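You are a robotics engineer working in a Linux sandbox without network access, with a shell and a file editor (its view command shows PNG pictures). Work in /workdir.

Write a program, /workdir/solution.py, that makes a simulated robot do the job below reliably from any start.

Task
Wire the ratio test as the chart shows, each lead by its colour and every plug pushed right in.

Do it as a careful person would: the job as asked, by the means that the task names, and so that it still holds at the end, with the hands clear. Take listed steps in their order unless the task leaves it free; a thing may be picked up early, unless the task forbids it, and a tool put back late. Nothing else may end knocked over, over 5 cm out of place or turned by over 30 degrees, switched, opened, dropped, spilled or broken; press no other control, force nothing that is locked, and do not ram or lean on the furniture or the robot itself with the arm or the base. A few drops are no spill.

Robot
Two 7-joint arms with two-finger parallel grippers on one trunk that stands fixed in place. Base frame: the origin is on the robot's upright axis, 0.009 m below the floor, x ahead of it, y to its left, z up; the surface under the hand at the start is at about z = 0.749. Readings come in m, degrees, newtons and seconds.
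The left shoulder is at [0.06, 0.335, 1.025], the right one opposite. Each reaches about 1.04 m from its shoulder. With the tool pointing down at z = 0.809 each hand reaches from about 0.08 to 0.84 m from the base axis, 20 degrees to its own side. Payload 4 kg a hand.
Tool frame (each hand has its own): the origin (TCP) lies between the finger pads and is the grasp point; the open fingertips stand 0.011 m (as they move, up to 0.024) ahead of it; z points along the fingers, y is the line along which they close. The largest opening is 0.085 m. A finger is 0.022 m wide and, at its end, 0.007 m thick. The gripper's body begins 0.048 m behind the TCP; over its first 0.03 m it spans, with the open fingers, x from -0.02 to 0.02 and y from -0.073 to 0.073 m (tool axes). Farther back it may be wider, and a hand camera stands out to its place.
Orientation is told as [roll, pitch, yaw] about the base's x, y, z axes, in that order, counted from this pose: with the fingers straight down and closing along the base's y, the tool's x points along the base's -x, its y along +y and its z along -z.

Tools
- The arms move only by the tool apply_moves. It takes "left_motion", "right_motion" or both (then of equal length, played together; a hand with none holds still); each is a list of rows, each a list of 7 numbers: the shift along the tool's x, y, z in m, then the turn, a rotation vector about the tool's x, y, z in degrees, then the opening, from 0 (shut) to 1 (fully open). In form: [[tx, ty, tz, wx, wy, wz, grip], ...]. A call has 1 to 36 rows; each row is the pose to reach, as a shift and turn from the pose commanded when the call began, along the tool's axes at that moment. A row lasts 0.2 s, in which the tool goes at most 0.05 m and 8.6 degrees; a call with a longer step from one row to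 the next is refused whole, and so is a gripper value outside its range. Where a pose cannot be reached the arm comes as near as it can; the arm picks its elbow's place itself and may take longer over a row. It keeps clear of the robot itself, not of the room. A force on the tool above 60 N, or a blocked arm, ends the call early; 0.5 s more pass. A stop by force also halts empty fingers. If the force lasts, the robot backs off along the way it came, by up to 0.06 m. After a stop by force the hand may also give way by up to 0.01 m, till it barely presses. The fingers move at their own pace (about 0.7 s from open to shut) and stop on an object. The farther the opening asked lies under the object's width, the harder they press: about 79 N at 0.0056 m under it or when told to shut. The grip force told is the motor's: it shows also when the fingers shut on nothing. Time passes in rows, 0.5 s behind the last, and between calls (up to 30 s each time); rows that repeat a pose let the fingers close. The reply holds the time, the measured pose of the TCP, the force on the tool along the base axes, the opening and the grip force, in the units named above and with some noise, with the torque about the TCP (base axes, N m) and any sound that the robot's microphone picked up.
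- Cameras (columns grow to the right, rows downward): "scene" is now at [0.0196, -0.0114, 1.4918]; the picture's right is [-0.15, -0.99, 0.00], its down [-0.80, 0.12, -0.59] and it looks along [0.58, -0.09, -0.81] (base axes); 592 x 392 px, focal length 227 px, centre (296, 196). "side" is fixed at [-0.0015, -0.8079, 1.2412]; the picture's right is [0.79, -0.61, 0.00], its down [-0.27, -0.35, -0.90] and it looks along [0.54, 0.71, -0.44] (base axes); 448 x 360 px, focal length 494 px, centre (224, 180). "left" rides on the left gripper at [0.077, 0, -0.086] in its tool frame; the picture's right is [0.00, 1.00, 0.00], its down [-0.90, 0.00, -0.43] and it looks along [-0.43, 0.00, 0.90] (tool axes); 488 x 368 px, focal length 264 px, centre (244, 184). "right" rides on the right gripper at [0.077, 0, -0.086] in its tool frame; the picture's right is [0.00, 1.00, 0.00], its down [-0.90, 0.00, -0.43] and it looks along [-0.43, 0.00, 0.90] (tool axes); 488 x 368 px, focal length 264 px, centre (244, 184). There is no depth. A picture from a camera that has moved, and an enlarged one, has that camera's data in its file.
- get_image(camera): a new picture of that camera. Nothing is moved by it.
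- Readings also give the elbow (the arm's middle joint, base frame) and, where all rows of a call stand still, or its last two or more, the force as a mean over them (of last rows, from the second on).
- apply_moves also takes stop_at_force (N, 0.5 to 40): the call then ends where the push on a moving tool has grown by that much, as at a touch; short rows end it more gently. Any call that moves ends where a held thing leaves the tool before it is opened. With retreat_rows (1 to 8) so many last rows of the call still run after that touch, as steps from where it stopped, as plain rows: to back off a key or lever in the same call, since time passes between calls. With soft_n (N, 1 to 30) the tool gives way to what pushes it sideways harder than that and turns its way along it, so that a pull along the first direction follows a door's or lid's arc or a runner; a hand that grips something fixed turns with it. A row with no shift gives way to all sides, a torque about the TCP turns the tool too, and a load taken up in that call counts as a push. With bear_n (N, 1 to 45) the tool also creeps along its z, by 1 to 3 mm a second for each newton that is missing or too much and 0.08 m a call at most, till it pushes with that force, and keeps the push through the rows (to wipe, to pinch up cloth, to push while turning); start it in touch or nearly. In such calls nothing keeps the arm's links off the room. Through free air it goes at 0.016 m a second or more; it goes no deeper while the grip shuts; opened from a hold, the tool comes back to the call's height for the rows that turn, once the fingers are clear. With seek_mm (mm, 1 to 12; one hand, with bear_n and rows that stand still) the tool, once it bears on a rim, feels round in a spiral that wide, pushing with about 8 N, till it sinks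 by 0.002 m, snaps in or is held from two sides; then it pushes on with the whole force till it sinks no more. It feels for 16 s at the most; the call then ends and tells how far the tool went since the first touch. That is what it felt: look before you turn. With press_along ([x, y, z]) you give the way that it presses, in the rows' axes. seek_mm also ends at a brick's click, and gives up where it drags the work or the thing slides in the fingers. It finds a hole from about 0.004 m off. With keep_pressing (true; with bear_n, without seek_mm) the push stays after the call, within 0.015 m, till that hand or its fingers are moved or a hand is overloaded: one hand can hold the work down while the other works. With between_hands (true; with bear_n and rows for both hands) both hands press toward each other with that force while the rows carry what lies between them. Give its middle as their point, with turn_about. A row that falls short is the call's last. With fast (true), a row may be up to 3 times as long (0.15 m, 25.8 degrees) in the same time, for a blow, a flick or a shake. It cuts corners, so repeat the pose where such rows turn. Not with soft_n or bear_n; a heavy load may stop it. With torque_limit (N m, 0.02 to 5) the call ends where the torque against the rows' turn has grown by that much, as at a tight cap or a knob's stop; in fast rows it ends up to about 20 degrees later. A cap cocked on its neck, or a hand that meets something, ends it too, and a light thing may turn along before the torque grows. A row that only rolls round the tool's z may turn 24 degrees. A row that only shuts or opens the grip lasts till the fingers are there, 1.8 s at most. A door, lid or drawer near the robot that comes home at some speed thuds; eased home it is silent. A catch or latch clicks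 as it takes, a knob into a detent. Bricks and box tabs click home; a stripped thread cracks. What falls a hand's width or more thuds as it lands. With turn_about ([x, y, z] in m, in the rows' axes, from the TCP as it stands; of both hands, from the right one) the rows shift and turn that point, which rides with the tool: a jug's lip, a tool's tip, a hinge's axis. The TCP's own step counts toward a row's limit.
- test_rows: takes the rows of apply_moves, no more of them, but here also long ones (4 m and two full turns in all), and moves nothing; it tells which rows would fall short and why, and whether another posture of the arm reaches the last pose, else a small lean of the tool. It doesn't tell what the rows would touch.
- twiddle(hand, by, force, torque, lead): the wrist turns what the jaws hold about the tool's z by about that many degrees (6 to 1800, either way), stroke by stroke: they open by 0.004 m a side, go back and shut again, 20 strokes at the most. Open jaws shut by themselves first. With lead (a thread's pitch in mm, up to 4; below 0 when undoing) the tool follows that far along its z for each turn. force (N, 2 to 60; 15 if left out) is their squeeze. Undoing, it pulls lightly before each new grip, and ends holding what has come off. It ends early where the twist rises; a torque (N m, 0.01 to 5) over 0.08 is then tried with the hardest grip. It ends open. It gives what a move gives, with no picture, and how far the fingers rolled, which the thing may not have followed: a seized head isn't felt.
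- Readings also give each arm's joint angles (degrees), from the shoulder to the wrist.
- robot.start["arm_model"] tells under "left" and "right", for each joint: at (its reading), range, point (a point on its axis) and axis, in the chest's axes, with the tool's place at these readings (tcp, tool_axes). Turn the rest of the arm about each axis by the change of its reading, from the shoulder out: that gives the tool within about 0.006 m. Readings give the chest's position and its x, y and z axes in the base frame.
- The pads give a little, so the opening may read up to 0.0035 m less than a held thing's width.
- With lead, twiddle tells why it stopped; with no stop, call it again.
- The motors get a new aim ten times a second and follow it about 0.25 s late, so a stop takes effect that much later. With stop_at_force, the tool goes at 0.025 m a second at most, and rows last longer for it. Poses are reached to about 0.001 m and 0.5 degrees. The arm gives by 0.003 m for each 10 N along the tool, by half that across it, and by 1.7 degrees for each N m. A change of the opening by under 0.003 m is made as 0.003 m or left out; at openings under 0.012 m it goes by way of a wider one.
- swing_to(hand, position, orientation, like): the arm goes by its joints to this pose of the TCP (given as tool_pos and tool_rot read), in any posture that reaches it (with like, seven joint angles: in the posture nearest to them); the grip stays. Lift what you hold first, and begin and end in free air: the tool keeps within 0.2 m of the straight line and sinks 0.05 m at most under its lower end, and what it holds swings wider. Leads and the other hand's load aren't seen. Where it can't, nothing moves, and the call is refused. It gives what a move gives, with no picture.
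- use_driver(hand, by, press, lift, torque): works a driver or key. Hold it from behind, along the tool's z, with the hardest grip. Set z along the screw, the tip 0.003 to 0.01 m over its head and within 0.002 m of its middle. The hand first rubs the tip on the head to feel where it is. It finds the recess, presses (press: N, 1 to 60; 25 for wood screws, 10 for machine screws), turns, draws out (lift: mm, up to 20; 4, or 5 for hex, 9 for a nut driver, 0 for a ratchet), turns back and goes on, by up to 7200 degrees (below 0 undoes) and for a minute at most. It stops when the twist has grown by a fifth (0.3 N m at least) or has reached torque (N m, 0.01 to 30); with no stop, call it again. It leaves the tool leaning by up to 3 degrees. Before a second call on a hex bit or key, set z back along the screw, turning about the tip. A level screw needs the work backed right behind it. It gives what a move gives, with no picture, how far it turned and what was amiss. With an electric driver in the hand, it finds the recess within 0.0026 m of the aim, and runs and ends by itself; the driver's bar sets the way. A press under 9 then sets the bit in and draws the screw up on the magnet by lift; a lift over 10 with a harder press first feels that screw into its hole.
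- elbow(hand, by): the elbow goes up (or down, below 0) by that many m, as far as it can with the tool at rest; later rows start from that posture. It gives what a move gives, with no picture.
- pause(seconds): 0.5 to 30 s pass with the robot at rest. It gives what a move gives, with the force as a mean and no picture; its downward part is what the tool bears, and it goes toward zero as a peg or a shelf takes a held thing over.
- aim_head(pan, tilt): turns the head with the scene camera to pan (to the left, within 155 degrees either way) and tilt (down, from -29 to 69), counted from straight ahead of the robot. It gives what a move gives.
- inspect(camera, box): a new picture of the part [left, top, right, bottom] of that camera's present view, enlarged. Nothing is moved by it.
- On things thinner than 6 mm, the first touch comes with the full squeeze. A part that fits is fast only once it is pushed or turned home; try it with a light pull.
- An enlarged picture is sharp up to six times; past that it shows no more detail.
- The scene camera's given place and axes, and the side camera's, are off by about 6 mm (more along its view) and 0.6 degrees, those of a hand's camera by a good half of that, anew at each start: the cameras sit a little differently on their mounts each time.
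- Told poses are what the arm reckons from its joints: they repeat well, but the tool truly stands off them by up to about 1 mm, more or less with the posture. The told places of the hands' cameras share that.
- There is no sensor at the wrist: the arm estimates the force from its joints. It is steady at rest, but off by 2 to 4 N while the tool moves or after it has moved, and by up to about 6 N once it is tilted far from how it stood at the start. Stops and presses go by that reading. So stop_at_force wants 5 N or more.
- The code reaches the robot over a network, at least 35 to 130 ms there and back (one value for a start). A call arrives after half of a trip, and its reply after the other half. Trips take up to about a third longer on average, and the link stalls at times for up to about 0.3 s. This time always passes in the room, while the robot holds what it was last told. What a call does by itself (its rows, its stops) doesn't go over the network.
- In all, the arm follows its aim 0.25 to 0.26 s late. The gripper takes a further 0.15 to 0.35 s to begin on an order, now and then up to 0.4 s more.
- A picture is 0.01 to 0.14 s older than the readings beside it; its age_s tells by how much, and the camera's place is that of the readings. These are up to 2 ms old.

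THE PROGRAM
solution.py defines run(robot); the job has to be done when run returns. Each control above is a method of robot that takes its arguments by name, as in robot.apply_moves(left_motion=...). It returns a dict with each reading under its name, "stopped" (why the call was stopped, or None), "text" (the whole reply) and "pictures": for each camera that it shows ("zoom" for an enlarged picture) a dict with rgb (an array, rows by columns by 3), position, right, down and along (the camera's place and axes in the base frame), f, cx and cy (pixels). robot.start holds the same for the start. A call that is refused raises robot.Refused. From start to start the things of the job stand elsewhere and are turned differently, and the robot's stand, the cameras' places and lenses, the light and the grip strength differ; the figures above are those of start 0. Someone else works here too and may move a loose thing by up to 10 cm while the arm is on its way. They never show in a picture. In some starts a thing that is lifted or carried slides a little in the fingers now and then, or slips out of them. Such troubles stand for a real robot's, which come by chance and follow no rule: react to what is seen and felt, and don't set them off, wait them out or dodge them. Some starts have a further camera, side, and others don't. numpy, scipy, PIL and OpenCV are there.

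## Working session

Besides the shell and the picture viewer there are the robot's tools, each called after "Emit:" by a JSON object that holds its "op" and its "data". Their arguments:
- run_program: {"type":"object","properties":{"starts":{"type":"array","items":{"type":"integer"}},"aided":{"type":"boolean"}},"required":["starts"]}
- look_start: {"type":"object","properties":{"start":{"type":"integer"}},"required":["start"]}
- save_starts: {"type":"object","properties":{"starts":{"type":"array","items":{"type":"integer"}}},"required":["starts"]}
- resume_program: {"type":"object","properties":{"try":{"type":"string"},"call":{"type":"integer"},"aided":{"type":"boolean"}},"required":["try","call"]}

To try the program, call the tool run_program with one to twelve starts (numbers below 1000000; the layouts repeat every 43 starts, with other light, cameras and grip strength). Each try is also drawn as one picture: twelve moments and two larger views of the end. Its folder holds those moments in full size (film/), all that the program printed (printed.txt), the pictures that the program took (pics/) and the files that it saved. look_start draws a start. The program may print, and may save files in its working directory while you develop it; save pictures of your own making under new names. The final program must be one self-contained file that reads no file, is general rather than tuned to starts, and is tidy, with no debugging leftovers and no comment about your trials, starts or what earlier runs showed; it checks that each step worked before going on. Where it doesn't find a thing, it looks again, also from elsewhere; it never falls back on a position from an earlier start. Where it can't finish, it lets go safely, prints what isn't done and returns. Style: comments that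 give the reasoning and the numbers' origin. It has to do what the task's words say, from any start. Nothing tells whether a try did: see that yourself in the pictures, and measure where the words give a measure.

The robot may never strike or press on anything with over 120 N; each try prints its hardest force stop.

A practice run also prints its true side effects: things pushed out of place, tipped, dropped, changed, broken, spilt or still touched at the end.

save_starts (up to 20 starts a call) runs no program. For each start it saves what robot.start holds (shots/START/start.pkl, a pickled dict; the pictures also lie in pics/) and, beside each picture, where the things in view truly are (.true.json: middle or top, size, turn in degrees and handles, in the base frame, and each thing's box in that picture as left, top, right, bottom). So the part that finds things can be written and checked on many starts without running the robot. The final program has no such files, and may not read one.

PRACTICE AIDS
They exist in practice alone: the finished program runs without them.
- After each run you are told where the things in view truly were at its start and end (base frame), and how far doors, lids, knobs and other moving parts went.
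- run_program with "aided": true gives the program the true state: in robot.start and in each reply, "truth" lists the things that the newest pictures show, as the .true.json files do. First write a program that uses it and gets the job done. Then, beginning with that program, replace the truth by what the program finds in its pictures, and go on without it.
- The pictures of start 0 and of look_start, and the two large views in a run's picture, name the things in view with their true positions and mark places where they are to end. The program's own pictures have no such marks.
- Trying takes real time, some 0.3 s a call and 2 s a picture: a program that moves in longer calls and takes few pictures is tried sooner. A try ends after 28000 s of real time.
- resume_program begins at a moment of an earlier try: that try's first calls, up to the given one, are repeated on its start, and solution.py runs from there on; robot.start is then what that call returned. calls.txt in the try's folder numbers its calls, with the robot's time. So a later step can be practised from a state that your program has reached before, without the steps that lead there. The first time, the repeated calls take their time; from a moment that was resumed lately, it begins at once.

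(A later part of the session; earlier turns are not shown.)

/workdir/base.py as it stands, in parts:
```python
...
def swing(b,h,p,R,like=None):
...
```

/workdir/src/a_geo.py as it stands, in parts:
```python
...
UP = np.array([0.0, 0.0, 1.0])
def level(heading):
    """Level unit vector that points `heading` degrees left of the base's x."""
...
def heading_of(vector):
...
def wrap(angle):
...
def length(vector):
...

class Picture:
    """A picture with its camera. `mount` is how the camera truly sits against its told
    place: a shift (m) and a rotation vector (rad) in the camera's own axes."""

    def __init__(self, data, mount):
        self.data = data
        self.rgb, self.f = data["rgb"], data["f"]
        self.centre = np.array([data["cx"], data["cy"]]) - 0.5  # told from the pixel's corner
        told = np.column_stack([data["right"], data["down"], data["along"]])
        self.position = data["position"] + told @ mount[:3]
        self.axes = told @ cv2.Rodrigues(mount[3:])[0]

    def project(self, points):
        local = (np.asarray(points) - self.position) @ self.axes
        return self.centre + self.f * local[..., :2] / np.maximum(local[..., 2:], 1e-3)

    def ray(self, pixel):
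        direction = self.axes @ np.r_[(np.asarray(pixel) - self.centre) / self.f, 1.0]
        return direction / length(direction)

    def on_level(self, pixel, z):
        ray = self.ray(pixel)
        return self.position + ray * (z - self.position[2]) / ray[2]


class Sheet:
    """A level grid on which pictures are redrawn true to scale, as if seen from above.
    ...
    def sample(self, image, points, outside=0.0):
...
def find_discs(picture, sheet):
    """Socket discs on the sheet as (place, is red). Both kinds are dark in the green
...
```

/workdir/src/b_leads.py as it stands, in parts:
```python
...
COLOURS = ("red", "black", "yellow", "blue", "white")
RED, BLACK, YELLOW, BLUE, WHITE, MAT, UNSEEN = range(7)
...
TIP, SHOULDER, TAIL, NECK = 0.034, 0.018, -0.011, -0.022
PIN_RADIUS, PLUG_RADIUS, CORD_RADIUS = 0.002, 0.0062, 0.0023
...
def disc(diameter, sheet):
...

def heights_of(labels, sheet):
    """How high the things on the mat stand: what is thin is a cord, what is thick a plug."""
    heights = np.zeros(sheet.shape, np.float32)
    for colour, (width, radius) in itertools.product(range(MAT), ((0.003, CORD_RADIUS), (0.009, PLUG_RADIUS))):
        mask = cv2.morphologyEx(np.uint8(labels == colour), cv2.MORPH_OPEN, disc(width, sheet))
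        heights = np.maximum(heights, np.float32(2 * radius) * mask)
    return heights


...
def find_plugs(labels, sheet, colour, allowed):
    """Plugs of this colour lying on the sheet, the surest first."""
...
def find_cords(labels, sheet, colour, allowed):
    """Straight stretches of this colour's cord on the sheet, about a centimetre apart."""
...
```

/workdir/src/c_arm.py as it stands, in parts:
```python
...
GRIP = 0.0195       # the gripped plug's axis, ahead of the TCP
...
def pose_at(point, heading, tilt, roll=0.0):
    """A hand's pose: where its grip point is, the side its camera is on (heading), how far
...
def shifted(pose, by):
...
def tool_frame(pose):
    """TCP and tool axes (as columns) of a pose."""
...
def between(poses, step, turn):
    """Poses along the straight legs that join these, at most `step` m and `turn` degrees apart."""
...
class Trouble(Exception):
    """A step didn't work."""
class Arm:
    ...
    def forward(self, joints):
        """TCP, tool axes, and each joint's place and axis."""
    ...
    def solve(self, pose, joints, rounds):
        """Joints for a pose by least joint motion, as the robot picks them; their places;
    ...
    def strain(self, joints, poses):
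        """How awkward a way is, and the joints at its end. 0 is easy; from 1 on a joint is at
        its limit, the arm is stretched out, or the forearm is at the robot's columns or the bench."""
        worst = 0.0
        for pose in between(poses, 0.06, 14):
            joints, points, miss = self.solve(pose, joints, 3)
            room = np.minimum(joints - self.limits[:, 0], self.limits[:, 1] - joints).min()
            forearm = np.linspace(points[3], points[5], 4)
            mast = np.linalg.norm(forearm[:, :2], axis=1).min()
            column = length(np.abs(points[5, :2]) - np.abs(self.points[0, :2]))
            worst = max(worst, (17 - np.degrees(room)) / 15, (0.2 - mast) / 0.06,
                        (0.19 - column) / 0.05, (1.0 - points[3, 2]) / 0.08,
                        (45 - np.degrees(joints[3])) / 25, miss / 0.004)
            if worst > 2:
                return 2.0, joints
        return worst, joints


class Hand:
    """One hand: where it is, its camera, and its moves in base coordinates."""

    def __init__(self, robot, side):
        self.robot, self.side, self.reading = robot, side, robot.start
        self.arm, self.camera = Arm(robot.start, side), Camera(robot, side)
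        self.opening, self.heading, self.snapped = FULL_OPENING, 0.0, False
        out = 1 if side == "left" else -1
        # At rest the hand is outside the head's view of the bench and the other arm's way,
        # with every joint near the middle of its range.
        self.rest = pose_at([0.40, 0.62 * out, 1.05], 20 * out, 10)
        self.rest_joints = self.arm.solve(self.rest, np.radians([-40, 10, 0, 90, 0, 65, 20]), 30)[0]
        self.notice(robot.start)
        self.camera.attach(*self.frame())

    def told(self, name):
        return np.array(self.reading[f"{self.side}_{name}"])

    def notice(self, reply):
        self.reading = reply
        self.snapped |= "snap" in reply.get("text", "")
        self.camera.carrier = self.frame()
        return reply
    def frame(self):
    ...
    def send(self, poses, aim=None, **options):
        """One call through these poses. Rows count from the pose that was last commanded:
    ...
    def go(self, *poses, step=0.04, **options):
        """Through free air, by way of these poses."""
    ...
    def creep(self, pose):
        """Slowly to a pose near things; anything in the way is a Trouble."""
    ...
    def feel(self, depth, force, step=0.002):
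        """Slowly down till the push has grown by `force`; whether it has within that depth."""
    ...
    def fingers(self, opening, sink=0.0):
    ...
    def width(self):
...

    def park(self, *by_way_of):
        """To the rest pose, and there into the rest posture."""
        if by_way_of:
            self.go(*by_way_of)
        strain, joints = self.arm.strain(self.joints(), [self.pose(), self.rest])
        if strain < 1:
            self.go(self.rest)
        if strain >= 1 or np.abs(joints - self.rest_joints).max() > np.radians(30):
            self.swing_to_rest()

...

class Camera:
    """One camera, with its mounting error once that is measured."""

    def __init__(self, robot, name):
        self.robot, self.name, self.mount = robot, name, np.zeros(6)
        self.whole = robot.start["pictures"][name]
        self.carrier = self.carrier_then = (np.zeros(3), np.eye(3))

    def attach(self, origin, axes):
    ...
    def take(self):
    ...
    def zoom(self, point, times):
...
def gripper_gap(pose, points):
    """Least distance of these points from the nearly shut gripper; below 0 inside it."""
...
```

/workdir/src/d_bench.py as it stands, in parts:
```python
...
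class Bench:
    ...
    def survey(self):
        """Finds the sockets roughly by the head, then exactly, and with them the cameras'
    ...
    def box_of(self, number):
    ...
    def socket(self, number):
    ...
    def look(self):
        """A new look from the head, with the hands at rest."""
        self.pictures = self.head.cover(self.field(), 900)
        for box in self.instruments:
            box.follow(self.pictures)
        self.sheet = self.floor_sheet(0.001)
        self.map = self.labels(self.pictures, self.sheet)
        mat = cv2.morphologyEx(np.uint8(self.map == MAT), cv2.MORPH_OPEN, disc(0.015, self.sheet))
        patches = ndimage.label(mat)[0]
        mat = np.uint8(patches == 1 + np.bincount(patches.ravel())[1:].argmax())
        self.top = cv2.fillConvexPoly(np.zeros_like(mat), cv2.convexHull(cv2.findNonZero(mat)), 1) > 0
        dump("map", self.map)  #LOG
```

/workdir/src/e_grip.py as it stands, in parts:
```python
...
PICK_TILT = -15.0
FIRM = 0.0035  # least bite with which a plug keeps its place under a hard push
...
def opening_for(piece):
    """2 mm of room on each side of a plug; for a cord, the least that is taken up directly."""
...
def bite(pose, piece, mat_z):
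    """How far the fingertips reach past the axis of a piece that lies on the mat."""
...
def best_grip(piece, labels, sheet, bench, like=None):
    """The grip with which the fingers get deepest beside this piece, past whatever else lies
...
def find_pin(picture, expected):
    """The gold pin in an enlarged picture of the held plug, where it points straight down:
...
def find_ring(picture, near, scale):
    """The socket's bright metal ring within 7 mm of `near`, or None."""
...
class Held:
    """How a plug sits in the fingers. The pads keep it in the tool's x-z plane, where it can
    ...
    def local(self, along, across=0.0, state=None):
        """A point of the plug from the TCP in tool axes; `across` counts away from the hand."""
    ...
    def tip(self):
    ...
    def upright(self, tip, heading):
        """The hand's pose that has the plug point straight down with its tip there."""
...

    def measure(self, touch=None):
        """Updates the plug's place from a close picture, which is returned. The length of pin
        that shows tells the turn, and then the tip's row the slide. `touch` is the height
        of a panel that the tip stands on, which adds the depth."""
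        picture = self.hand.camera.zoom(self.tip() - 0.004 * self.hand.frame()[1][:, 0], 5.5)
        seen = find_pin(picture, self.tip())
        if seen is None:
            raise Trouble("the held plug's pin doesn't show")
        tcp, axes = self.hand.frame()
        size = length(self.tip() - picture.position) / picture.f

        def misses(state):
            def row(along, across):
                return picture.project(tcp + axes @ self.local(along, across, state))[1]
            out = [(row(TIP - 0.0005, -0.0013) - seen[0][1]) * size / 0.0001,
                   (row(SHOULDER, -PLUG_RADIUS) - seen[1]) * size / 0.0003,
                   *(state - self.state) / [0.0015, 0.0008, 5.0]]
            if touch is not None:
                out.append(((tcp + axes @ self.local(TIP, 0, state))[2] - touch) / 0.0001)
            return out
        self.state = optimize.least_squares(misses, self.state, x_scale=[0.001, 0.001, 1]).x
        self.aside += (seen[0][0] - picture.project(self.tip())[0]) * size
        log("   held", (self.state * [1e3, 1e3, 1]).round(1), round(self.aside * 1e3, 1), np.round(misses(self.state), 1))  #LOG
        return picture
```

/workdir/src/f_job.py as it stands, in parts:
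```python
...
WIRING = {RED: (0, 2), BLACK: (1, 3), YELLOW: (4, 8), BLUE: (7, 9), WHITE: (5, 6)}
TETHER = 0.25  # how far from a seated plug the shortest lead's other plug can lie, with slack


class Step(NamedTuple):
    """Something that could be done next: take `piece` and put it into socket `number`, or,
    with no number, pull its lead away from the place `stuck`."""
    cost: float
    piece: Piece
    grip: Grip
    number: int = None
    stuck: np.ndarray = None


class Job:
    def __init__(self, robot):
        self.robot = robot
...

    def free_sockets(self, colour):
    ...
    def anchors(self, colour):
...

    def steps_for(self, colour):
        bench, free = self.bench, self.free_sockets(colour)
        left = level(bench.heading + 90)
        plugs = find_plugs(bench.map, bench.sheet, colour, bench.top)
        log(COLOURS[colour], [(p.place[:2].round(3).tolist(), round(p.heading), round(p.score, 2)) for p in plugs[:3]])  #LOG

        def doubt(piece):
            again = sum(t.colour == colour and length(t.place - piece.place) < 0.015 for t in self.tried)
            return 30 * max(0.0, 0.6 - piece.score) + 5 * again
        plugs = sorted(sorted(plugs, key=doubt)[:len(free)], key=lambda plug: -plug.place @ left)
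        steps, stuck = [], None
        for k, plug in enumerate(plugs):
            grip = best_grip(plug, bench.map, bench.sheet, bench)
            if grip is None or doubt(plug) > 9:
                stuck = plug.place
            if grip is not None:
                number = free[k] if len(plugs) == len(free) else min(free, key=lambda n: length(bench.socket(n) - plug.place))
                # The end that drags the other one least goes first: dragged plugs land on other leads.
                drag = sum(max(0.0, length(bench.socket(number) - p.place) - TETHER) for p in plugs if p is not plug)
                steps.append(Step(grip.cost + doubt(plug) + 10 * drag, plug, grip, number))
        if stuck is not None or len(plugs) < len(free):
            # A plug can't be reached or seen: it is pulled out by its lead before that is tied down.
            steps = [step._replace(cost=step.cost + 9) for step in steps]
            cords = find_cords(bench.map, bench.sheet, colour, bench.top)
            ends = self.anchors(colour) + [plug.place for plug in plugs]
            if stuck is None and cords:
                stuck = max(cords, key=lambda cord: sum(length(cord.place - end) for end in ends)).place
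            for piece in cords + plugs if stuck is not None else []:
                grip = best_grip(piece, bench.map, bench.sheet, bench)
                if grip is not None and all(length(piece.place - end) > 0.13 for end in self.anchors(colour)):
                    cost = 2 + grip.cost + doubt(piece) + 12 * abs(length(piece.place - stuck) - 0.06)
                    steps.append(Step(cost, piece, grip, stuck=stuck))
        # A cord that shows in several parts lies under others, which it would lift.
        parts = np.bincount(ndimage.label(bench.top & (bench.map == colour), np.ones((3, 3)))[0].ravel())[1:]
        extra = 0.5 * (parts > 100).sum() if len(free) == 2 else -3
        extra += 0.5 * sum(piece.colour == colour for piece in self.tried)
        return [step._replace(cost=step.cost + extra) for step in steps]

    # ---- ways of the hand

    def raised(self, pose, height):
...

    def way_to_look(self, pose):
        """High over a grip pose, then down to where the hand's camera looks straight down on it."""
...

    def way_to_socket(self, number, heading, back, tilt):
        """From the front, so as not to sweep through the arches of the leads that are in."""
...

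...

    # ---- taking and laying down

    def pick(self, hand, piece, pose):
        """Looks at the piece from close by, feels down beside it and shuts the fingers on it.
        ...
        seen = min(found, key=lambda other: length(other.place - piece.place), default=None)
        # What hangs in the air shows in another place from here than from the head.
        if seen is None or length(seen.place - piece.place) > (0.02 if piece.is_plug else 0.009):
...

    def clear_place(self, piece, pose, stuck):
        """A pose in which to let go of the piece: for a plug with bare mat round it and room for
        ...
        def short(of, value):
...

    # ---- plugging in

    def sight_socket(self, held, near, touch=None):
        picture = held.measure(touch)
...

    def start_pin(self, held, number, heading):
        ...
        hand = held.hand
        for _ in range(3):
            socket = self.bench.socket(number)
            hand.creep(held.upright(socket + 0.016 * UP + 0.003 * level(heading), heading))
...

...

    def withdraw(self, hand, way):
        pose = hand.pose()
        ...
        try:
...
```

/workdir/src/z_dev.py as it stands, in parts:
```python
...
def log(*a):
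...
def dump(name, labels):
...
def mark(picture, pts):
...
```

View /workdir/v/a.png

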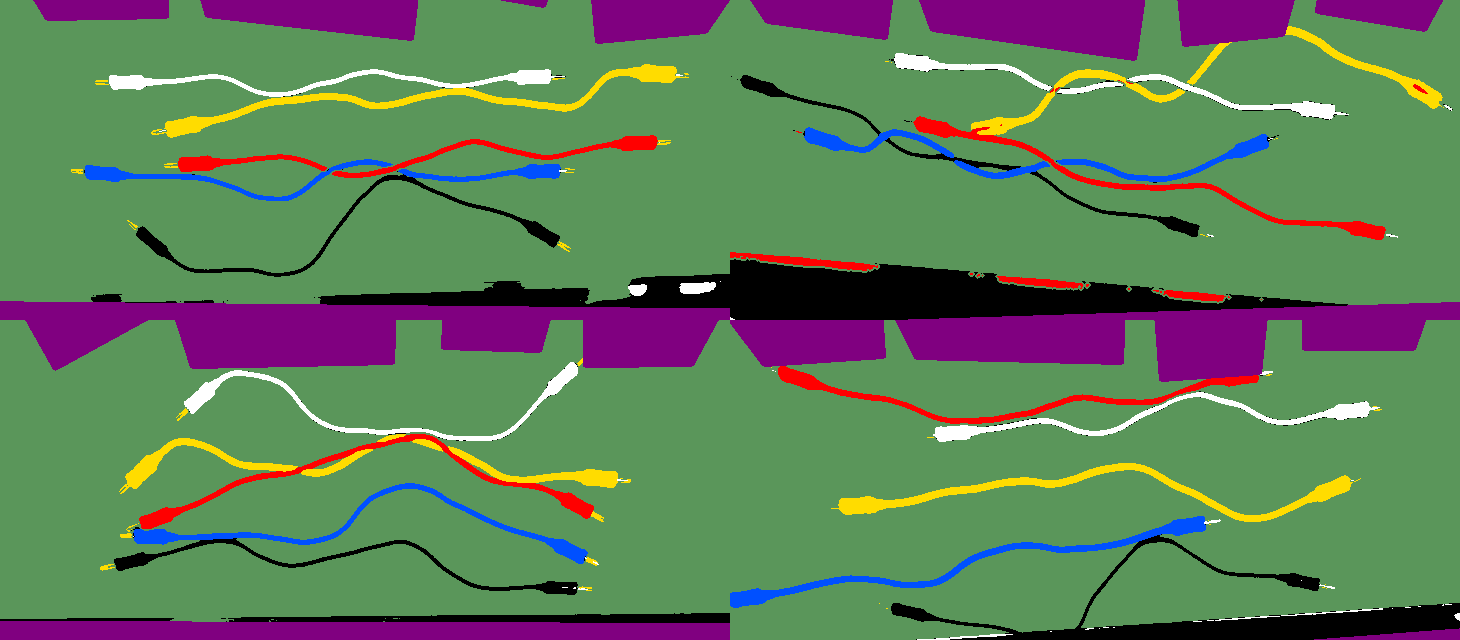

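```bash
cd /workdir && cat ed.py && cp -r src src_014 && python3 - <<'E'
from ed import *
import re
def rep(f,a,b):
    p='src/'+f; t=open(p).read(); assert t.count(a)==1,(t.count(a),a); open(p,'w').write(t.replace(a,b))
def cut(f,a,b,new):
    p='src/'+f; t=open(p).read(); i=t.index(a); j=t.index(b,i) if b else len(t); open(p,'w').write(t[:i]+new+t[j:])
rep('c_arm.py','''        return worst, joints

''','''        return worst, joints

    def postures(self, poses):
        """Postures to begin this way in, with the elbow in, up or out and the wrist bent
        either way, as far as they are easy: (strain, joints at its start, joints at its end)."""
        inward = -np.sign(self.points[0, 1]) * heading_of(poses[0][:3] - self.points[0])
        for swivel in (-50, 0, 50):
            joints = self.solve(poses[0], np.radians([inward + swivel, 35, swivel, 100, 0, 40, 0]), 25)[0]
            for start in (joints, joints * [1, 1, 1, 1, 1, -1, 1] + np.radians([0, 0, 0, 0, 180, 0, 180])):
                start = np.radians(wrap(np.degrees(start)))
                strain, end = self.strain(start, [poses[0], *poses])
                if strain < 0.8:
                    yield strain, start, end

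    def bring(self, joints, point):
        """The posture next to this one that has the grip point there, however the tool is turned."""
        for _ in range(10):
            tcp, tool, points, axes = self.forward(joints)
            at = tcp + GRIP * tool[:, 2]
            jacobian = np.cross(axes, at - points).T
            joints = joints + jacobian.T @ np.linalg.solve(jacobian @ jacobian.T + 1e-3 * np.eye(3), point - at)
            joints = np.clip(joints, self.limits[:, 0] + 0.08, self.limits[:, 1] - 0.08)
        return joints

''')
cut('c_arm.py','    def park(self','class Camera','''    def swing(self, joints):
        tcp, axes = self.arm.forward(joints)[:2]
        angles = Rotation.from_matrix(axes @ np.diag([-1.0, 1.0, -1.0])).as_euler("xyz", degrees=True)
        reply = self.notice(self.robot.swing_to(hand=self.side, position=tcp.tolist(), orientation=angles.tolist(),
                                                like=np.degrees(joints).tolist()))
        log("  swing", self.side[0], self.pose().round(2), np.degrees(joints).round().astype(int), "off", np.degrees(np.abs(self.joints() - joints).max()).round(), "F", self.told("ft_force"), self.told("opening"), reply["stopped"] or "", reply["time_s"])  #LOG
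        if reply["stopped"]:
            raise Trouble(reply["stopped"])

    def glide(self, poses, posture):
        """By way of these poses' places to the last pose, and there into this posture. Rows can't
        choose the posture and one long swing would stray, so it goes in short swings."""
        start, points = self.joints(), np.array([self.pose(), *poses])[:, :3]
        legs = np.linalg.norm(np.diff(points, axis=0), axis=1) + 0.02
        marks = np.column_stack([points, np.r_[0, np.cumsum(legs)] / legs.sum()])
        turn = np.degrees(np.abs(posture - start).max())
        for a, b, leg in zip(marks, marks[1:], legs):
            count = int(np.ceil(max(leg / 0.25, turn * (b[3] - a[3]) / 35)))
            for mark_ in np.linspace(a, b, count + 1)[1:]:
                self.swing(self.arm.bring(start + mark_[3] * (posture - start), mark_[:3]))
        self.heading = poses[-1][3]

    def park(self, *by_way_of):
        self.glide([*by_way_of, self.rest], self.rest_joints)


'''.replace('mark_','station').replace('marks','corners'))
# bench
rep('d_bench.py','''        self.top = cv2.fillConvexPoly(np.zeros_like(mat), cv2.convexHull(cv2.findNonZero(mat)), 1) > 0
''','''        hull = cv2.fillConvexPoly(np.zeros_like(mat), cv2.convexHull(cv2.findNonZero(mat)), 1)
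        self.top = cv2.erode(hull, disc(0.007, self.sheet)) > 0
        self.map[~self.top] = UNSEEN
        # A plug that is in hides the back of its socket's disc.
        for number in list(self.seated):
            sheet = Sheet(self.socket(number), 0, 0.036, 0.036, 0.001)
            if any(find_discs(picture, sheet) for picture in self.pictures):
                log("   NOTE unseated", number)  #LOG
                del self.seated[number]
''')
# held
cut('e_grip.py','    def measure(self, touch=None):',None,'''    def measure(self, touch=None):
        """Updates the plug's place from a close picture, which is returned. The length of pin
        that shows tells the turn, and then the tip's row the slide. `touch` is the hand's frame
        when the tip last stood on a panel, and that panel's height; it adds the depth."""
        picture = self.hand.camera.zoom(self.tip() - 0.004 * self.hand.frame()[1][:, 0], 5.5)
        seen = find_pin(picture, self.tip())
        if seen is None:
            raise Trouble("the held plug's pin doesn't show")
        tcp, axes = self.hand.frame()
        size = length(self.tip() - picture.position) / picture.f

        def misses(state):
            def row(along, across):
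                return picture.project(tcp + axes @ self.local(along, across, state))[1]
            out = [(row(TIP - 0.0005, -0.0013) - seen[0][1]) * size / 0.0001,
                   (row(SHOULDER, -PLUG_RADIUS) - seen[1]) * size / 0.0003,
                   *(state - self.state) / [0.0015, 0.0008, 5.0]]
            if touch is not None:
                tcp_then, axes_then, panel = touch
                out.append(((tcp_then + axes_then @ self.local(TIP, 0, state))[2] - panel) / 0.0001)
            return out
        self.state = optimize.least_squares(misses, self.state, x_scale=[0.001, 0.001, 1]).x
        self.aside += (seen[0][0] - picture.project(self.tip())[0]) * size
        log("   held", (self.state * [1e3, 1e3, 1]).round(1), round(self.aside * 1e3, 1), np.round(misses(self.state), 1))  #LOG
        if np.any(np.abs(self.state) > [0.008, 0.008, 15]):
            raise Trouble("the plug has slid too far in the fingers")
        return picture
''')
cut('f_job.py','TETHER = ','class Step','''TETHER = 0.27  # how far from a seated plug the shortest lead's other plug can lie, with slack


''')
cut('f_job.py','    def steps_for','    # ---- ways of the hand','''    def steps_for(self, colour):
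        bench, free = self.bench, self.free_sockets(colour)
        left = level(bench.heading + 90)
        plugs = find_plugs(bench.map, bench.sheet, colour, bench.top)
        log(COLOURS[colour], [(p.place[:2].round(3).tolist(), round(p.heading), round(p.score, 2)) for p in plugs[:3]])  #LOG

        def doubt(piece):
            near = 0.015 if piece.is_plug else 0.035
            again = sum(t.colour == colour and length(t.place - piece.place) < near for t in self.tried)
            return 30 * max(0.0, 0.6 - piece.score) + 5 * again
        plugs = sorted(sorted(plugs, key=doubt)[:len(free)], key=lambda plug: -plug.place @ left)
        steps, stuck = [], None
        for k, plug in enumerate(plugs):
            grip = best_grip(plug, bench.map, bench.sheet, bench)
            if grip is None or doubt(plug) > 9:
                stuck = plug.place
            if grip is not None:
                number = free[k] if len(plugs) == len(free) else min(free, key=lambda n: length(bench.socket(n) - plug.place))
                # The end that drags the other one least goes first: dragged plugs land on other leads.
                drag = sum(max(0.0, length(bench.socket(number) - p.place) - 0.32) for p in plugs if p is not plug)
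                steps.append(Step(grip.cost + doubt(plug) + 50 * drag, plug, grip, number))
        if stuck is not None or len(plugs) < len(free):
            # A plug can't be reached or seen: it is pulled out by its lead before that is tied down.
            steps = [step._replace(cost=step.cost + 12) for step in steps]
            cords = find_cords(bench.map, bench.sheet, colour, bench.top)
            ends = self.anchors(colour) + [plug.place for plug in plugs]
            if stuck is None and cords:
                stuck = max(cords, key=lambda cord: sum(length(cord.place - end) for end in ends)).place
            for piece in cords + plugs if stuck is not None else []:
                grip = best_grip(piece, bench.map, bench.sheet, bench)
                if grip is not None and all(length(piece.place - end) > 0.11 for end in self.anchors(colour)):
                    cost = grip.cost + doubt(piece) + 20 * abs(length(piece.place - stuck) - 0.05)
                    steps.append(Step(cost, piece, grip, stuck=stuck))
        return [step._replace(cost=step.cost + self.delay(colour)) for step in steps]

    def delay(self, colour):
        """What speaks for leaving this lead till later."""
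        failures = sum(piece.colour == colour for piece in self.tried)
        if self.anchors(colour):  # a half-wired lead lies in every other one's way
            return 1.5 * failures - 20
        # A cord that shows in several parts lies under others, which it would lift.
        own = self.bench.map == colour
        joined = ndimage.binary_dilation(own, iterations=2, mask=own | (self.bench.map == MAT))
        parts = (np.bincount(ndimage.label(joined)[0][own]) > 100).sum()
        # A lead that spans free sockets may sag onto them.
        first, last = sorted(WIRING[colour])
        spanned = sum(number not in self.bench.seated for number in range(first + 1, last))
        return 0.7 * failures + 3 * parts + 1.3 * spanned

''')
cut('f_job.py','    def way_to_socket','    # ---- taking and','''    def ways_to_take(self, hand, pose):
        """The postures in which this hand can look, grip in this pose and lift."""
        return list(hand.arm.postures([*self.way_to_look(pose), pose, self.raised(pose, 0.11)]))

    def ways_in(self, hand, number):
        """The poses over a socket from which this hand has room to push a plug home,
        as (cost, pose, posture). Head-on is best: the neighbours' cords are farthest then."""
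        ways, obstacles = [], self.bench.obstacles()
        for turn in range(-72, 73, 8):
            home = pose_at(self.bench.socket(number) + SHOULDER * UP,
                           self.bench.box_of(number).heading + turn, 90 + PICK_TILT)
            over = shifted(home, 0.066 * UP)
            if turn == 0 or gripper_gap(home + [0, 0, 0, 4 * np.sign(turn), 0, 0], obstacles) > 0.002:
                ways += [(strain ** 2 + abs(turn) / 50, over, posture)
                         for strain, posture, _ in hand.arm.postures([over, home])]
        return ways

    def in_front(self, pose):
        """Sockets are come to from the front, so as not to sweep through the leads that are in."""
        return self.raised(shifted(pose, -0.1 * level(self.bench.heading)), 0.155)

    def plan(self, step):
        """The hand and the postures with which this step is easiest, or None."""
        takes = {hand: self.ways_to_take(hand, step.grip.pose) for hand in self.hands}
        entries = {hand: [] if step.number is None else self.ways_in(hand, step.number) for hand in self.hands}
        # Where no hand can do it all, one lays the piece down for a hand that gets to the socket.
        takers = [hand for hand in self.hands if entries[hand]] or self.hands
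        plans = []
        for hand in self.hands:
            for strain, start, end in takes[hand]:
                cost = strain ** 2 + 0.1 * length(start - hand.rest_joints)
                plans.append(Plan(cost + 3, hand, start, takers))
                plans += [Plan(cost + more + 0.2 * length(posture - end), hand, start, takers, over, posture)
                          for more, over, posture in entries[hand]]
        plan = min(plans, key=lambda plan: plan.cost, default=None)
        log("  plan", COLOURS[step.piece.colour], step.number, round(step.cost, 1), plan and plan.hand.side[0], step.grip.pose[[0, 1, 3, 4, 5]].round(2), plan and plan.over is not None and round(plan.over[3]), plan and round(plan.cost, 1))  #LOG
        return plan

''')
rep('f_job.py','''class Job:''','''class Plan(NamedTuple):
    """How a step is done: by which hand, beginning in which posture; which hands could use the
    piece if it is laid down; and the pose and posture over the socket, if this hand gets there."""
    cost: float
    hand: Hand
    start: np.ndarray
    takers: list
    over: np.ndarray = None
    posture: np.ndarray = None


class Job:''')
cut('f_job.py','    def pick(self','        # What hangs in','''    def pick(self, plan, piece, pose):
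        """Looks at the piece from close by, feels down beside it and shuts the fingers on it.
        Returns it as found and the grip."""
        bench, hand = self.bench, plan.hand
        high, look = self.way_to_look(pose)
        hand.glide([high], plan.start)
        hand.opening = opening_for(piece)
        hand.go(look)
        sheet = Sheet(piece.place, pose[3], 0.14, 0.14, 0.0005)
        labels = bench.labels([hand.camera.take()], sheet)
        labels[bench.sheet.sample(bench.top, sheet.points()) < 0.5] = UNSEEN
        dump("near", labels)  #LOG
        close = np.linalg.norm(sheet.points() - piece.place, axis=-1) < 0.03
        found = (find_plugs if piece.is_plug else find_cords)(labels, sheet, piece.colour, close)
        seen = min(found, key=lambda other: length(other.place - piece.place), default=None)
''')
cut('f_job.py','    def clear_place','    # ---- plugging in','''    def cramped(self, places):
        """What speaks against a plug lying at these places: the bench's edge or a box near by."""
        bench = self.bench
        edge = bench.sheet.sample(distances(bench.top, bench.sheet), places)
        boxes = np.linalg.norm((places[:, None] - bench.obstacles())[..., :2], axis=-1).min(axis=1)
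        return (30 * short(0.035, edge) + 4 * short(0.06, edge) + 30 * short(0.06, boxes) + 4 * short(0.09, boxes)
                + 30 * short(0.05, (bench.middle - places) @ level(bench.heading)))

    def overstretch(self, piece, places, reach):
        """How far these places lie beyond what the piece's lead allows, if it is plugged in."""
        return sum((short(np.linalg.norm((places - anchor)[:, :2], axis=1), max(reach, length((piece.place - anchor)[:2])))
                    for anchor in self.anchors(piece.colour)), np.zeros(len(places)))

    def pulls(self, piece, pose, stuck):
        """Poses to carry the piece to, the best first, so that its lead's `stuck` end trails
        at least 8 cm and into the open."""
        places = Sheet(piece.place, 0, 0.4, 0.4, 0.01).points().reshape(-1, 3)
        cord = length(piece.place - stuck) + 0.01
        trail = short(np.linalg.norm(places - stuck, axis=1), cord)
        lands = stuck + (places - stuck) * (trail / (trail + cord))[:, None]
        costs = (np.linalg.norm(places - piece.place, axis=1) + 0.3 * self.cramped(lands) + 8 * short(0.08, trail)
                 + 0.5 * self.cramped(places) + 5 * self.overstretch(piece, places, TETHER - cord))
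        return [shifted(pose, places[k] - piece.place) for k in np.argsort(costs)[:120:3]]

    def clear_places(self, plug, pose, takers):
        """Poses in which to let go of the plug, the best first: with bare mat round it, and
        where one of these hands can take it again."""
        bench, sheet = self.bench, self.bench.sheet
        own = (bench.map == plug.colour) & (np.linalg.norm(sheet.points() - plug.place, axis=-1) < 0.1)
        room = distances(heights_of(np.where(own, MAT, bench.map), sheet) == 0, sheet)
        places = Sheet(plug.place, 0, 0.4, 0.7, 0.01).points().reshape(-1, 3)
        shifts = places - plug.place
        moves = np.linalg.norm(shifts, axis=1)
        # With the fingers down, a hand works easily 0.33 to 0.58 m from its shoulder.
        spans = [np.linalg.norm((places - hand.arm.points[0])[:, :2], axis=1) for hand in takers]
        base = (moves + 2 * short(0.02, moves) + self.cramped(places) + 30 * self.overstretch(plug, places, TETHER)
                + 8 * np.min([short(span, 0.58) + short(0.33, span) for span in spans], axis=0)
                + 12 * short(0.026, sheet.sample(room, places))
                + short(0, shifts @ level(plug.heading)))  # a cord that is pushed springs back
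        options = []
        for turn in range(-90, 91, 30):
            pin = sheet.sample(room, places + TIP * level(plug.heading + turn))
            costs = base + 6 * short(0.012, pin) + abs(turn) / 800
            options += [(costs[k], k, turn) for k in np.argsort(costs)[:12:2]]
        for _, k, turn in sorted(options):
            again = pose_at(places[k], plug.heading + turn + 180, PICK_TILT)
            if any(self.ways_to_take(hand, again) for hand in takers):
                yield pose + [*shifts[k], turn, 0, 0]

    def lay_down(self, plan, piece, pose, stuck=None):
        """Carries the piece to a better place, or as far as its lead lets it, and lets go there."""
        hand = plan.hand
        height = max(0.04, hand.pose()[2] - self.bench.z)
        start = self.raised(hand.pose(), height)
        places = self.clear_places(piece, pose, plan.takers) if stuck is None else self.pulls(piece, pose, stuck)
        place = next((p for p in places if hand.arm.strain(hand.joints(), [start, p])[0] < 0.9), pose)
        log("   NOTE lay", (place - pose)[[0, 1, 3]].round(2))  #LOG
        hand.go(start, step=0.015)
        try:
            hand.go(self.raised(place, height), self.raised(place, 0.03), step=0.01, stop_at_force=9)
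        except Trouble:
            log("   NOTE taut")  #LOG
            hand.go(0.85 * hand.pose() + 0.15 * start)
        hand.feel(hand.pose()[2] - self.bench.z, 5, step=0.004)
        hand.fingers(0.024)

''')
rep('a_geo.py','''class Picture:''','''def short(wanted, value):
    """By how much the value falls short of what is wanted."""
    return np.maximum(0.0, wanted - value)


class Picture:''')
rep('b_leads.py','''def heights_of''','''def distances(mask, sheet):
    """For each cell, how far the mask reaches round it."""
    return cv2.distanceTransform(np.uint8(mask), cv2.DIST_L2, 5) * sheet.cell


def heights_of''')
cut('f_job.py','    def sight_socket','        for _ in range(3):\n            # Under this','''    def sight_socket(self, held, near, heading, touch=None):
        """From 2 cm up, where one close picture shows both the pin and the socket under it."""
        held.hand.creep(held.upright(near + 0.02 * UP + 0.004 * level(heading), heading))
        picture = held.measure(touch)
        ring = find_ring(picture, near, self.bench.scale)
        if ring is None:
            raise Trouble("the socket doesn't show")
        mark(picture, [picture.project(ring)])  #LOG
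        log("   ring off", ((ring - near) * 1e3).round(1))  #LOG
        return ring

    def start_pin(self, held, number, heading):
        """Brings the pin into the socket's mouth; returns the socket's place and the force
        reading in free air. The camera tells the tip's line of sight but hardly how far along
        it the tip is, so the tip first touches the panel beside the socket's disc. After that,
        one picture gives the step from tip to socket, whatever the camera's errors."""
        hand = held.hand
        ring = self.sight_socket(held, self.bench.socket(number), heading)
        for side in (0, 180, 90):
            hand.creep(held.upright(ring + 0.009 * UP + 0.012 * level(heading + side), heading))
            if not hand.feel(0.03, 5):
                raise Trouble("the pin didn't find the panel")
            log("   NOTE at", round((held.tip()[2] - ring[2]) * 1e3, 1))  #LOG
            touch = (*hand.frame(), ring[2])
            hand.go(shifted(hand.pose(), 0.008 * UP))
            ring = self.sight_socket(held, ring, heading, touch)
            for _ in range(4):
                if length(held.tip() - ring - 0.003 * UP) > 0.002 or length((held.tip() - ring)[:2]) > 0.0004:
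                    hand.go(held.upright(ring + 0.003 * UP, heading), step=0.005)
            calm = hand.told("ft_force")
            hand.feel(0.016, 7, step=0.0015)
            log("   sunk", round((ring[2] - held.tip()[2]) * 1e3, 1))  #LOG
            if ring[2] - held.tip()[2] > 0.0025:
                return ring, calm
            hand.go(shifted(hand.pose(), 0.008 * UP))
        raise Trouble("the pin doesn't find the socket")

    def plug_in(self, held, number, heading):
        hand = held.hand
        hand.snapped = False
        ring, calm = self.start_pin(held, number, heading)
''')
cut('f_job.py','    def withdraw',None,'''    def withdraw(self, hand):
        """Lets go and goes to rest: from a socket first back and to the front, then up."""
        if hand.opening == 0:
            hand.fingers(0.02)
        pose = hand.pose()
        if pose[4] > 45:
            back = shifted(pose, -0.02 * tool_frame(pose)[1][:, 2])
            hand.send(list(between([pose, back, shifted(back, 0.025 * UP)], 0.01, 8)))
            hand.park(self.in_front(back), self.raised(self.in_front(back), 0.28))
        else:
            hand.send(list(between([pose, shifted(pose, 0.06 * UP)], 0.02, 8)))
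            hand.park(self.raised(pose, 0.24))

    def carry_out(self, step, plan):
        bench, hand = self.bench, plan.hand
        piece, grip = self.pick(plan, step.piece, step.grip.pose)
        depth = bite(grip.pose, piece, bench.z)
        # A wider grip than the plug's has caught something else as well.
        if plan.over is None or depth < FIRM or abs(grip.pose[4] - PICK_TILT) > 5 or hand.width() > 0.0138:
            self.lay_down(plan, piece, grip.pose, step.stuck)
            return
        lifted = self.raised(grip.pose, 0.11)
        hand.go(lifted, step=0.02)
        posture = hand.joints()
        hand.glide([self.in_front(plan.over), plan.over], plan.posture)
        try:
            self.plug_in(Held(hand, bench.scale, -grip.slide, 0.0085 - depth), step.number, plan.over[3])
        except Trouble:
            if hand.opening == 0 and hand.width() > 0.008:
                hand.go(shifted(hand.pose(), 0.04 * UP), step=0.01)
                hand.glide([self.in_front(plan.over), lifted], posture)
                self.lay_down(plan, piece, grip.pose)
            raise
        bench.seated[step.number] = piece.colour
        self.tried.pop()

    def next_step(self):
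        steps = [step for colour in WIRING if self.free_sockets(colour) for step in self.steps_for(colour)]
        for step in sorted(steps, key=lambda step: step.cost):
            self.tried.append(step.piece)
            plan = self.plan(step)
            if plan is not None:
                return step, plan
        return None, None

    def work(self):
        bench = self.bench
        for hand in self.hands:
            hand.park()
        bench.survey()
        for _ in range(STEPS):
            bench.look()
            step, plan = self.next_step()
            if step is None:
                break
            try:
                self.carry_out(step, plan)
            except (Trouble, self.robot.Refused) as trouble:
                log("TROUBLE", trouble)  #LOG
            self.withdraw(plan.hand)
        print(len(bench.seated), "seated;", len(self.tried), "extra")


STEPS = 24


def run(robot):
    Job(robot).work()
''')
E
cat > ed.py <<'E'
def rep(f,a,b):
    p='/workdir/src/'+f; t=open(p).read(); assert t.count(a)==1,(t.count(a),a); open(p,'w').write(t.replace(a,b))
def cut(f,a,b,new):
    "replace from the start of a up to (not including) b; b=None: to the end"
    p='/workdir/src/'+f; t=open(p).read(); i=t.index(a); j=t.index(b,i) if b else len(t); open(p,'w').write(t[:i]+new+t[j:])
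E
python3 build.py
```

```text
def sub(p,a,b,new):
    p='/workdir/src/'+p; t=open(p).read(); i=t.index(a); j=t.index(b,i) if b else len(t); open(p,'w').write(t[:i]+new+t[j:])
def rep(p,a,b):
    p='/workdir/src/'+p; t=open(p).read(); assert t.count(a)==1,(t.count(a),a); open(p,'w').write(t.replace(a,b))
def app(p,b): open('/workdir/src/'+p,'a').write(b)
1407 lines
```

Emit:
{"op": "run_program", "data": {"starts": [5,1,2,4], "aided": true}}

```text
start 5: the program ran to its end; ended at 1076 s after 707 calls; force stops 0; side effects: none; picture: runs/015_start5/film.png
truly, at the start (base frame, m): red lead middle [0.398, -0.112, 0.745]; red plug middle [0.416, 0.113, 0.748], turned -3.0 degrees; red plug middle [0.385, -0.337, 0.748], turned -5.0 degrees; black lead middle [0.334, -0.034, 0.744]; black plug middle [0.346, 0.165, 0.748], turned -47.0 degrees; black plug middle [0.303, -0.232, 0.748], turned -38.0 degrees; yellow lead middle [0.456, -0.125, 0.744]; yellow plug middle [0.454, 0.121, 0.748], turned -174.0 degrees; yellow plug middle [0.451, -0.364, 0.748], turned -11.0 degrees; blue lead middle [0.388, -0.015, 0.745]; blue plug middle [0.418, 0.207, 0.748], turned -12.0 degrees; blue plug middle [0.368, -0.239, 0.748], turned 174.0 degrees; white lead middle [0.484, -0.034, 0.744]; white plug middle [0.505, 0.172, 0.748], turned -6.0 degrees; white plug middle [0.462, -0.241, 0.748], turned -6.0 degrees; transformer under test middle [0.556, -0.363, 0.793], turned -91.0 degrees
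truly, at the end (base frame, m): red lead middle [0.546, -0.092, 0.821]; red plug middle [0.537, -0.191, 0.749], turned 12.0 degrees; red plug middle [0.592, 0.043, 0.824], turned -146.0 degrees; black lead middle [0.328, -0.013, 0.744]; black plug middle [0.316, 0.202, 0.748], turned -164.0 degrees; black plug middle [0.297, -0.216, 0.748], turned -41.0 degrees; yellow lead middle [0.542, -0.187, 0.848]; yellow plug middle [0.569, -0.058, 0.824], turned -31.0 degrees; yellow plug middle [0.53, -0.341, 0.834], turned 151.0 degrees; blue lead middle [0.549, -0.263, 0.836]; blue plug middle [0.579, -0.239, 0.824], turned -10.0 degrees; blue plug middle [0.529, -0.383, 0.834], turned -11.0 degrees; white lead middle [0.554, -0.156, 0.844]; white plug middle [0.559, -0.098, 0.824], turned -38.0 degrees; white plug middle [0.591, -0.199, 0.824], turned -127.0 degrees; rating plate middle [0.626, 0.649, 0.759], turned -95.0 degrees
7 seated; 18 extra

start 1: the program ran to its end; ended at 1229 s after 807 calls; force stops 0; side effects: none; picture: runs/015_start1/film.png
truly, at the start (base frame, m): red lead middle [0.403, -0.061, 0.74]; red plug middle [0.48, 0.152, 0.741], turned -115.0 degrees; red plug middle [0.334, -0.277, 0.74], turned -18.0 degrees; black lead middle [0.445, 0.115, 0.737]; black plug middle [0.539, 0.322, 0.74], turned 156.0 degrees; black plug middle [0.355, -0.094, 0.74], turned -24.0 degrees; yellow lead middle [0.511, -0.127, 0.74]; yellow plug middle [0.474, 0.097, 0.74], turned 7.0 degrees; yellow plug middle [0.464, -0.347, 0.74], turned 143.0 degrees; blue lead middle [0.436, 0.05, 0.74]; blue plug middle [0.48, 0.263, 0.74], turned -23.0 degrees; blue plug middle [0.432, -0.17, 0.74], turned -164.0 degrees; white lead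 middle [0.506, -0.037, 0.737]; white plug middle [0.547, 0.166, 0.74], turned -12.0 degrees; white plug middle [0.459, -0.238, 0.74], turned 166.0 degrees; burden box middle [0.603, -0.159, 0.768], turned -90.0 degrees
truly, at the end (base frame, m): red lead middle [0.62, 0.13, 0.866]; red plug middle [0.631, 0.26, 0.827], turned -8.0 degrees; red plug middle [0.608, 0.104, 0.816], turned -146.0 degrees; black lead middle [0.604, 0.058, 0.859]; black plug middle [0.622, 0.218, 0.826], turned 119.0 degrees; black plug middle [0.597, 0.063, 0.816], turned 116.0 degrees; yellow lead middle [0.508, -0.103, 0.786]; yellow plug middle [0.583, 0.004, 0.816], turned -36.0 degrees; yellow plug middle [0.398, -0.271, 0.74], turned 142.0 degrees; blue lead middle [0.587, -0.165, 0.858]; blue plug middle [0.578, -0.18, 0.816], turned -3.0 degrees; blue plug middle [0.579, -0.324, 0.829], turned -145.0 degrees; white lead middle [0.584, -0.043, 0.846]; white plug middle [0.573, -0.037, 0.816], turned 58.0 degrees; white plug middle [0.577, -0.139, 0.816], turned 156.0 degrees; resistor board middle [0.429, -0.796, 0.741], turned -100.0 degrees
9 seated; 15 extra

start 2: the program ran to its end; ended at 843 s after 550 calls; force stops 0; side effects: none; picture: runs/015_start2/film.png
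truly, at the start (base frame, m): red lead middle [0.484, -0.11, 0.745]; red plug middle [0.482, 0.111, 0.747], turned -172.0 degrees; red plug middle [0.4, -0.31, 0.747], turned 138.0 degrees; black lead middle [0.402, -0.07, 0.743]; black plug middle [0.446, 0.145, 0.747], turned -178.0 degrees; black plug middle [0.324, -0.277, 0.747], turned -16.0 degrees; yellow lead middle [0.496, -0.11, 0.743]; yellow plug middle [0.529, 0.115, 0.747], turned -149.0 degrees; yellow plug middle [0.423, -0.339, 0.747], turned -18.0 degrees; blue lead middle [0.435, -0.097, 0.743]; blue plug middle [0.467, 0.119, 0.747], turned -14.0 degrees; blue plug middle [0.357, -0.294, 0.747], turned -39.0 degrees; white lead middle [0.536, -0.136, 0.743]; white plug middle [0.588, 0.042, 0.747], turned -151.0 degrees; white plug middle [0.53, -0.324, 0.747], turned 30.0 degrees; burden box middle [0.635, -0.275, 0.774], turned -105.0 degrees
truly, at the end (base frame, m): red lead middle [0.675, 0.035, 0.847]; red plug middle [0.701, 0.147, 0.831], turned 37.0 degrees; red plug middle [0.653, 0.002, 0.821], turned -110.0 degrees; black lead middle [0.67, 0.06, 0.827]; black plug middle [0.712, 0.108, 0.83], turned -7.0 degrees; black plug middle [0.645, -0.037, 0.821], turned -178.0 degrees; yellow lead middle [0.623, -0.263, 0.869]; yellow plug middle [0.633, -0.097, 0.821], turned -33.0 degrees; yellow plug middle [0.569, -0.388, 0.83], turned 128.0 degrees; blue lead middle [0.612, -0.348, 0.842]; blue plug middle [0.605, -0.288, 0.821], turned 138.0 degrees; blue plug middle [0.56, -0.428, 0.83], turned -174.0 degrees; white lead middle [0.666, -0.214, 0.912]; white plug middle [0.625, -0.136, 0.821], turned -31.0 degrees; white plug middle [0.616, -0.249, 0.821], turned 165.0 degrees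; transformer under test middle [0.589, -0.413, 0.791], turned -102.0 degrees
10 seated; 6 extra

start 4: the program ran to its end; ended at 1001 s after 649 calls; force stops 0; side effects: none; picture: runs/015_start4/film.png
truly, at the start (base frame, m): red lead middle [0.585, -0.015, 0.744]; red plug middle [0.68, 0.19, 0.748], turned -37.0 degrees; red plug middle [0.536, -0.237, 0.748], turned -11.0 degrees; black lead middle [0.376, -0.036, 0.744]; black plug middle [0.422, 0.161, 0.748], turned -32.0 degrees; black plug middle [0.32, -0.229, 0.748], turned -31.0 degrees; yellow lead middle [0.476, -0.062, 0.744]; yellow plug middle [0.538, 0.174, 0.748], turned -15.0 degrees; yellow plug middle [0.401, -0.287, 0.748], turned -177.0 degrees; blue lead middle [0.449, 0.086, 0.744]; blue plug middle [0.486, 0.31, 0.748], turned -9.0 degrees; blue plug middle [0.411, -0.138, 0.748], turned -10.0 degrees; white lead middle [0.529, -0.137, 0.744]; white plug middle [0.576, 0.062, 0.748], turned -12.0 degrees; white plug middle [0.468, -0.33, 0.748], turned 168.0 degrees; burden box middle [0.609, -0.22, 0.776], turned -104.0 degrees
truly, at the end (base frame, m): red lead middle [0.754, 0.119, 0.924]; red plug middle [0.731, 0.169, 0.834], turned -174.0 degrees; red plug middle [0.685, 0.029, 0.824], turned 172.0 degrees; black lead middle [0.733, 0.056, 0.831]; black plug middle [0.72, 0.129, 0.834], turned -37.0 degrees; black plug middle [0.671, -0.01, 0.824], turned 165.0 degrees; yellow lead middle [0.599, -0.207, 0.856]; yellow plug middle [0.649, -0.068, 0.824], turned -13.0 degrees; yellow plug middle [0.57, -0.348, 0.834], turned 130.0 degrees; blue lead middle [0.557, -0.332, 0.837]; blue plug middle [0.579, -0.234, 0.824], turned -37.0 degrees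; blue plug middle [0.557, -0.387, 0.834], turned -162.0 degrees; white lead middle [0.65, -0.171, 0.922]; white plug middle [0.635, -0.107, 0.824], turned -39.0 degrees; white plug middle [0.589, -0.194, 0.824], turned 155.0 degrees; resistor board middle [0.395, -0.848, 0.749], turned -105.0 degrees
10 seated; 8 extra
```

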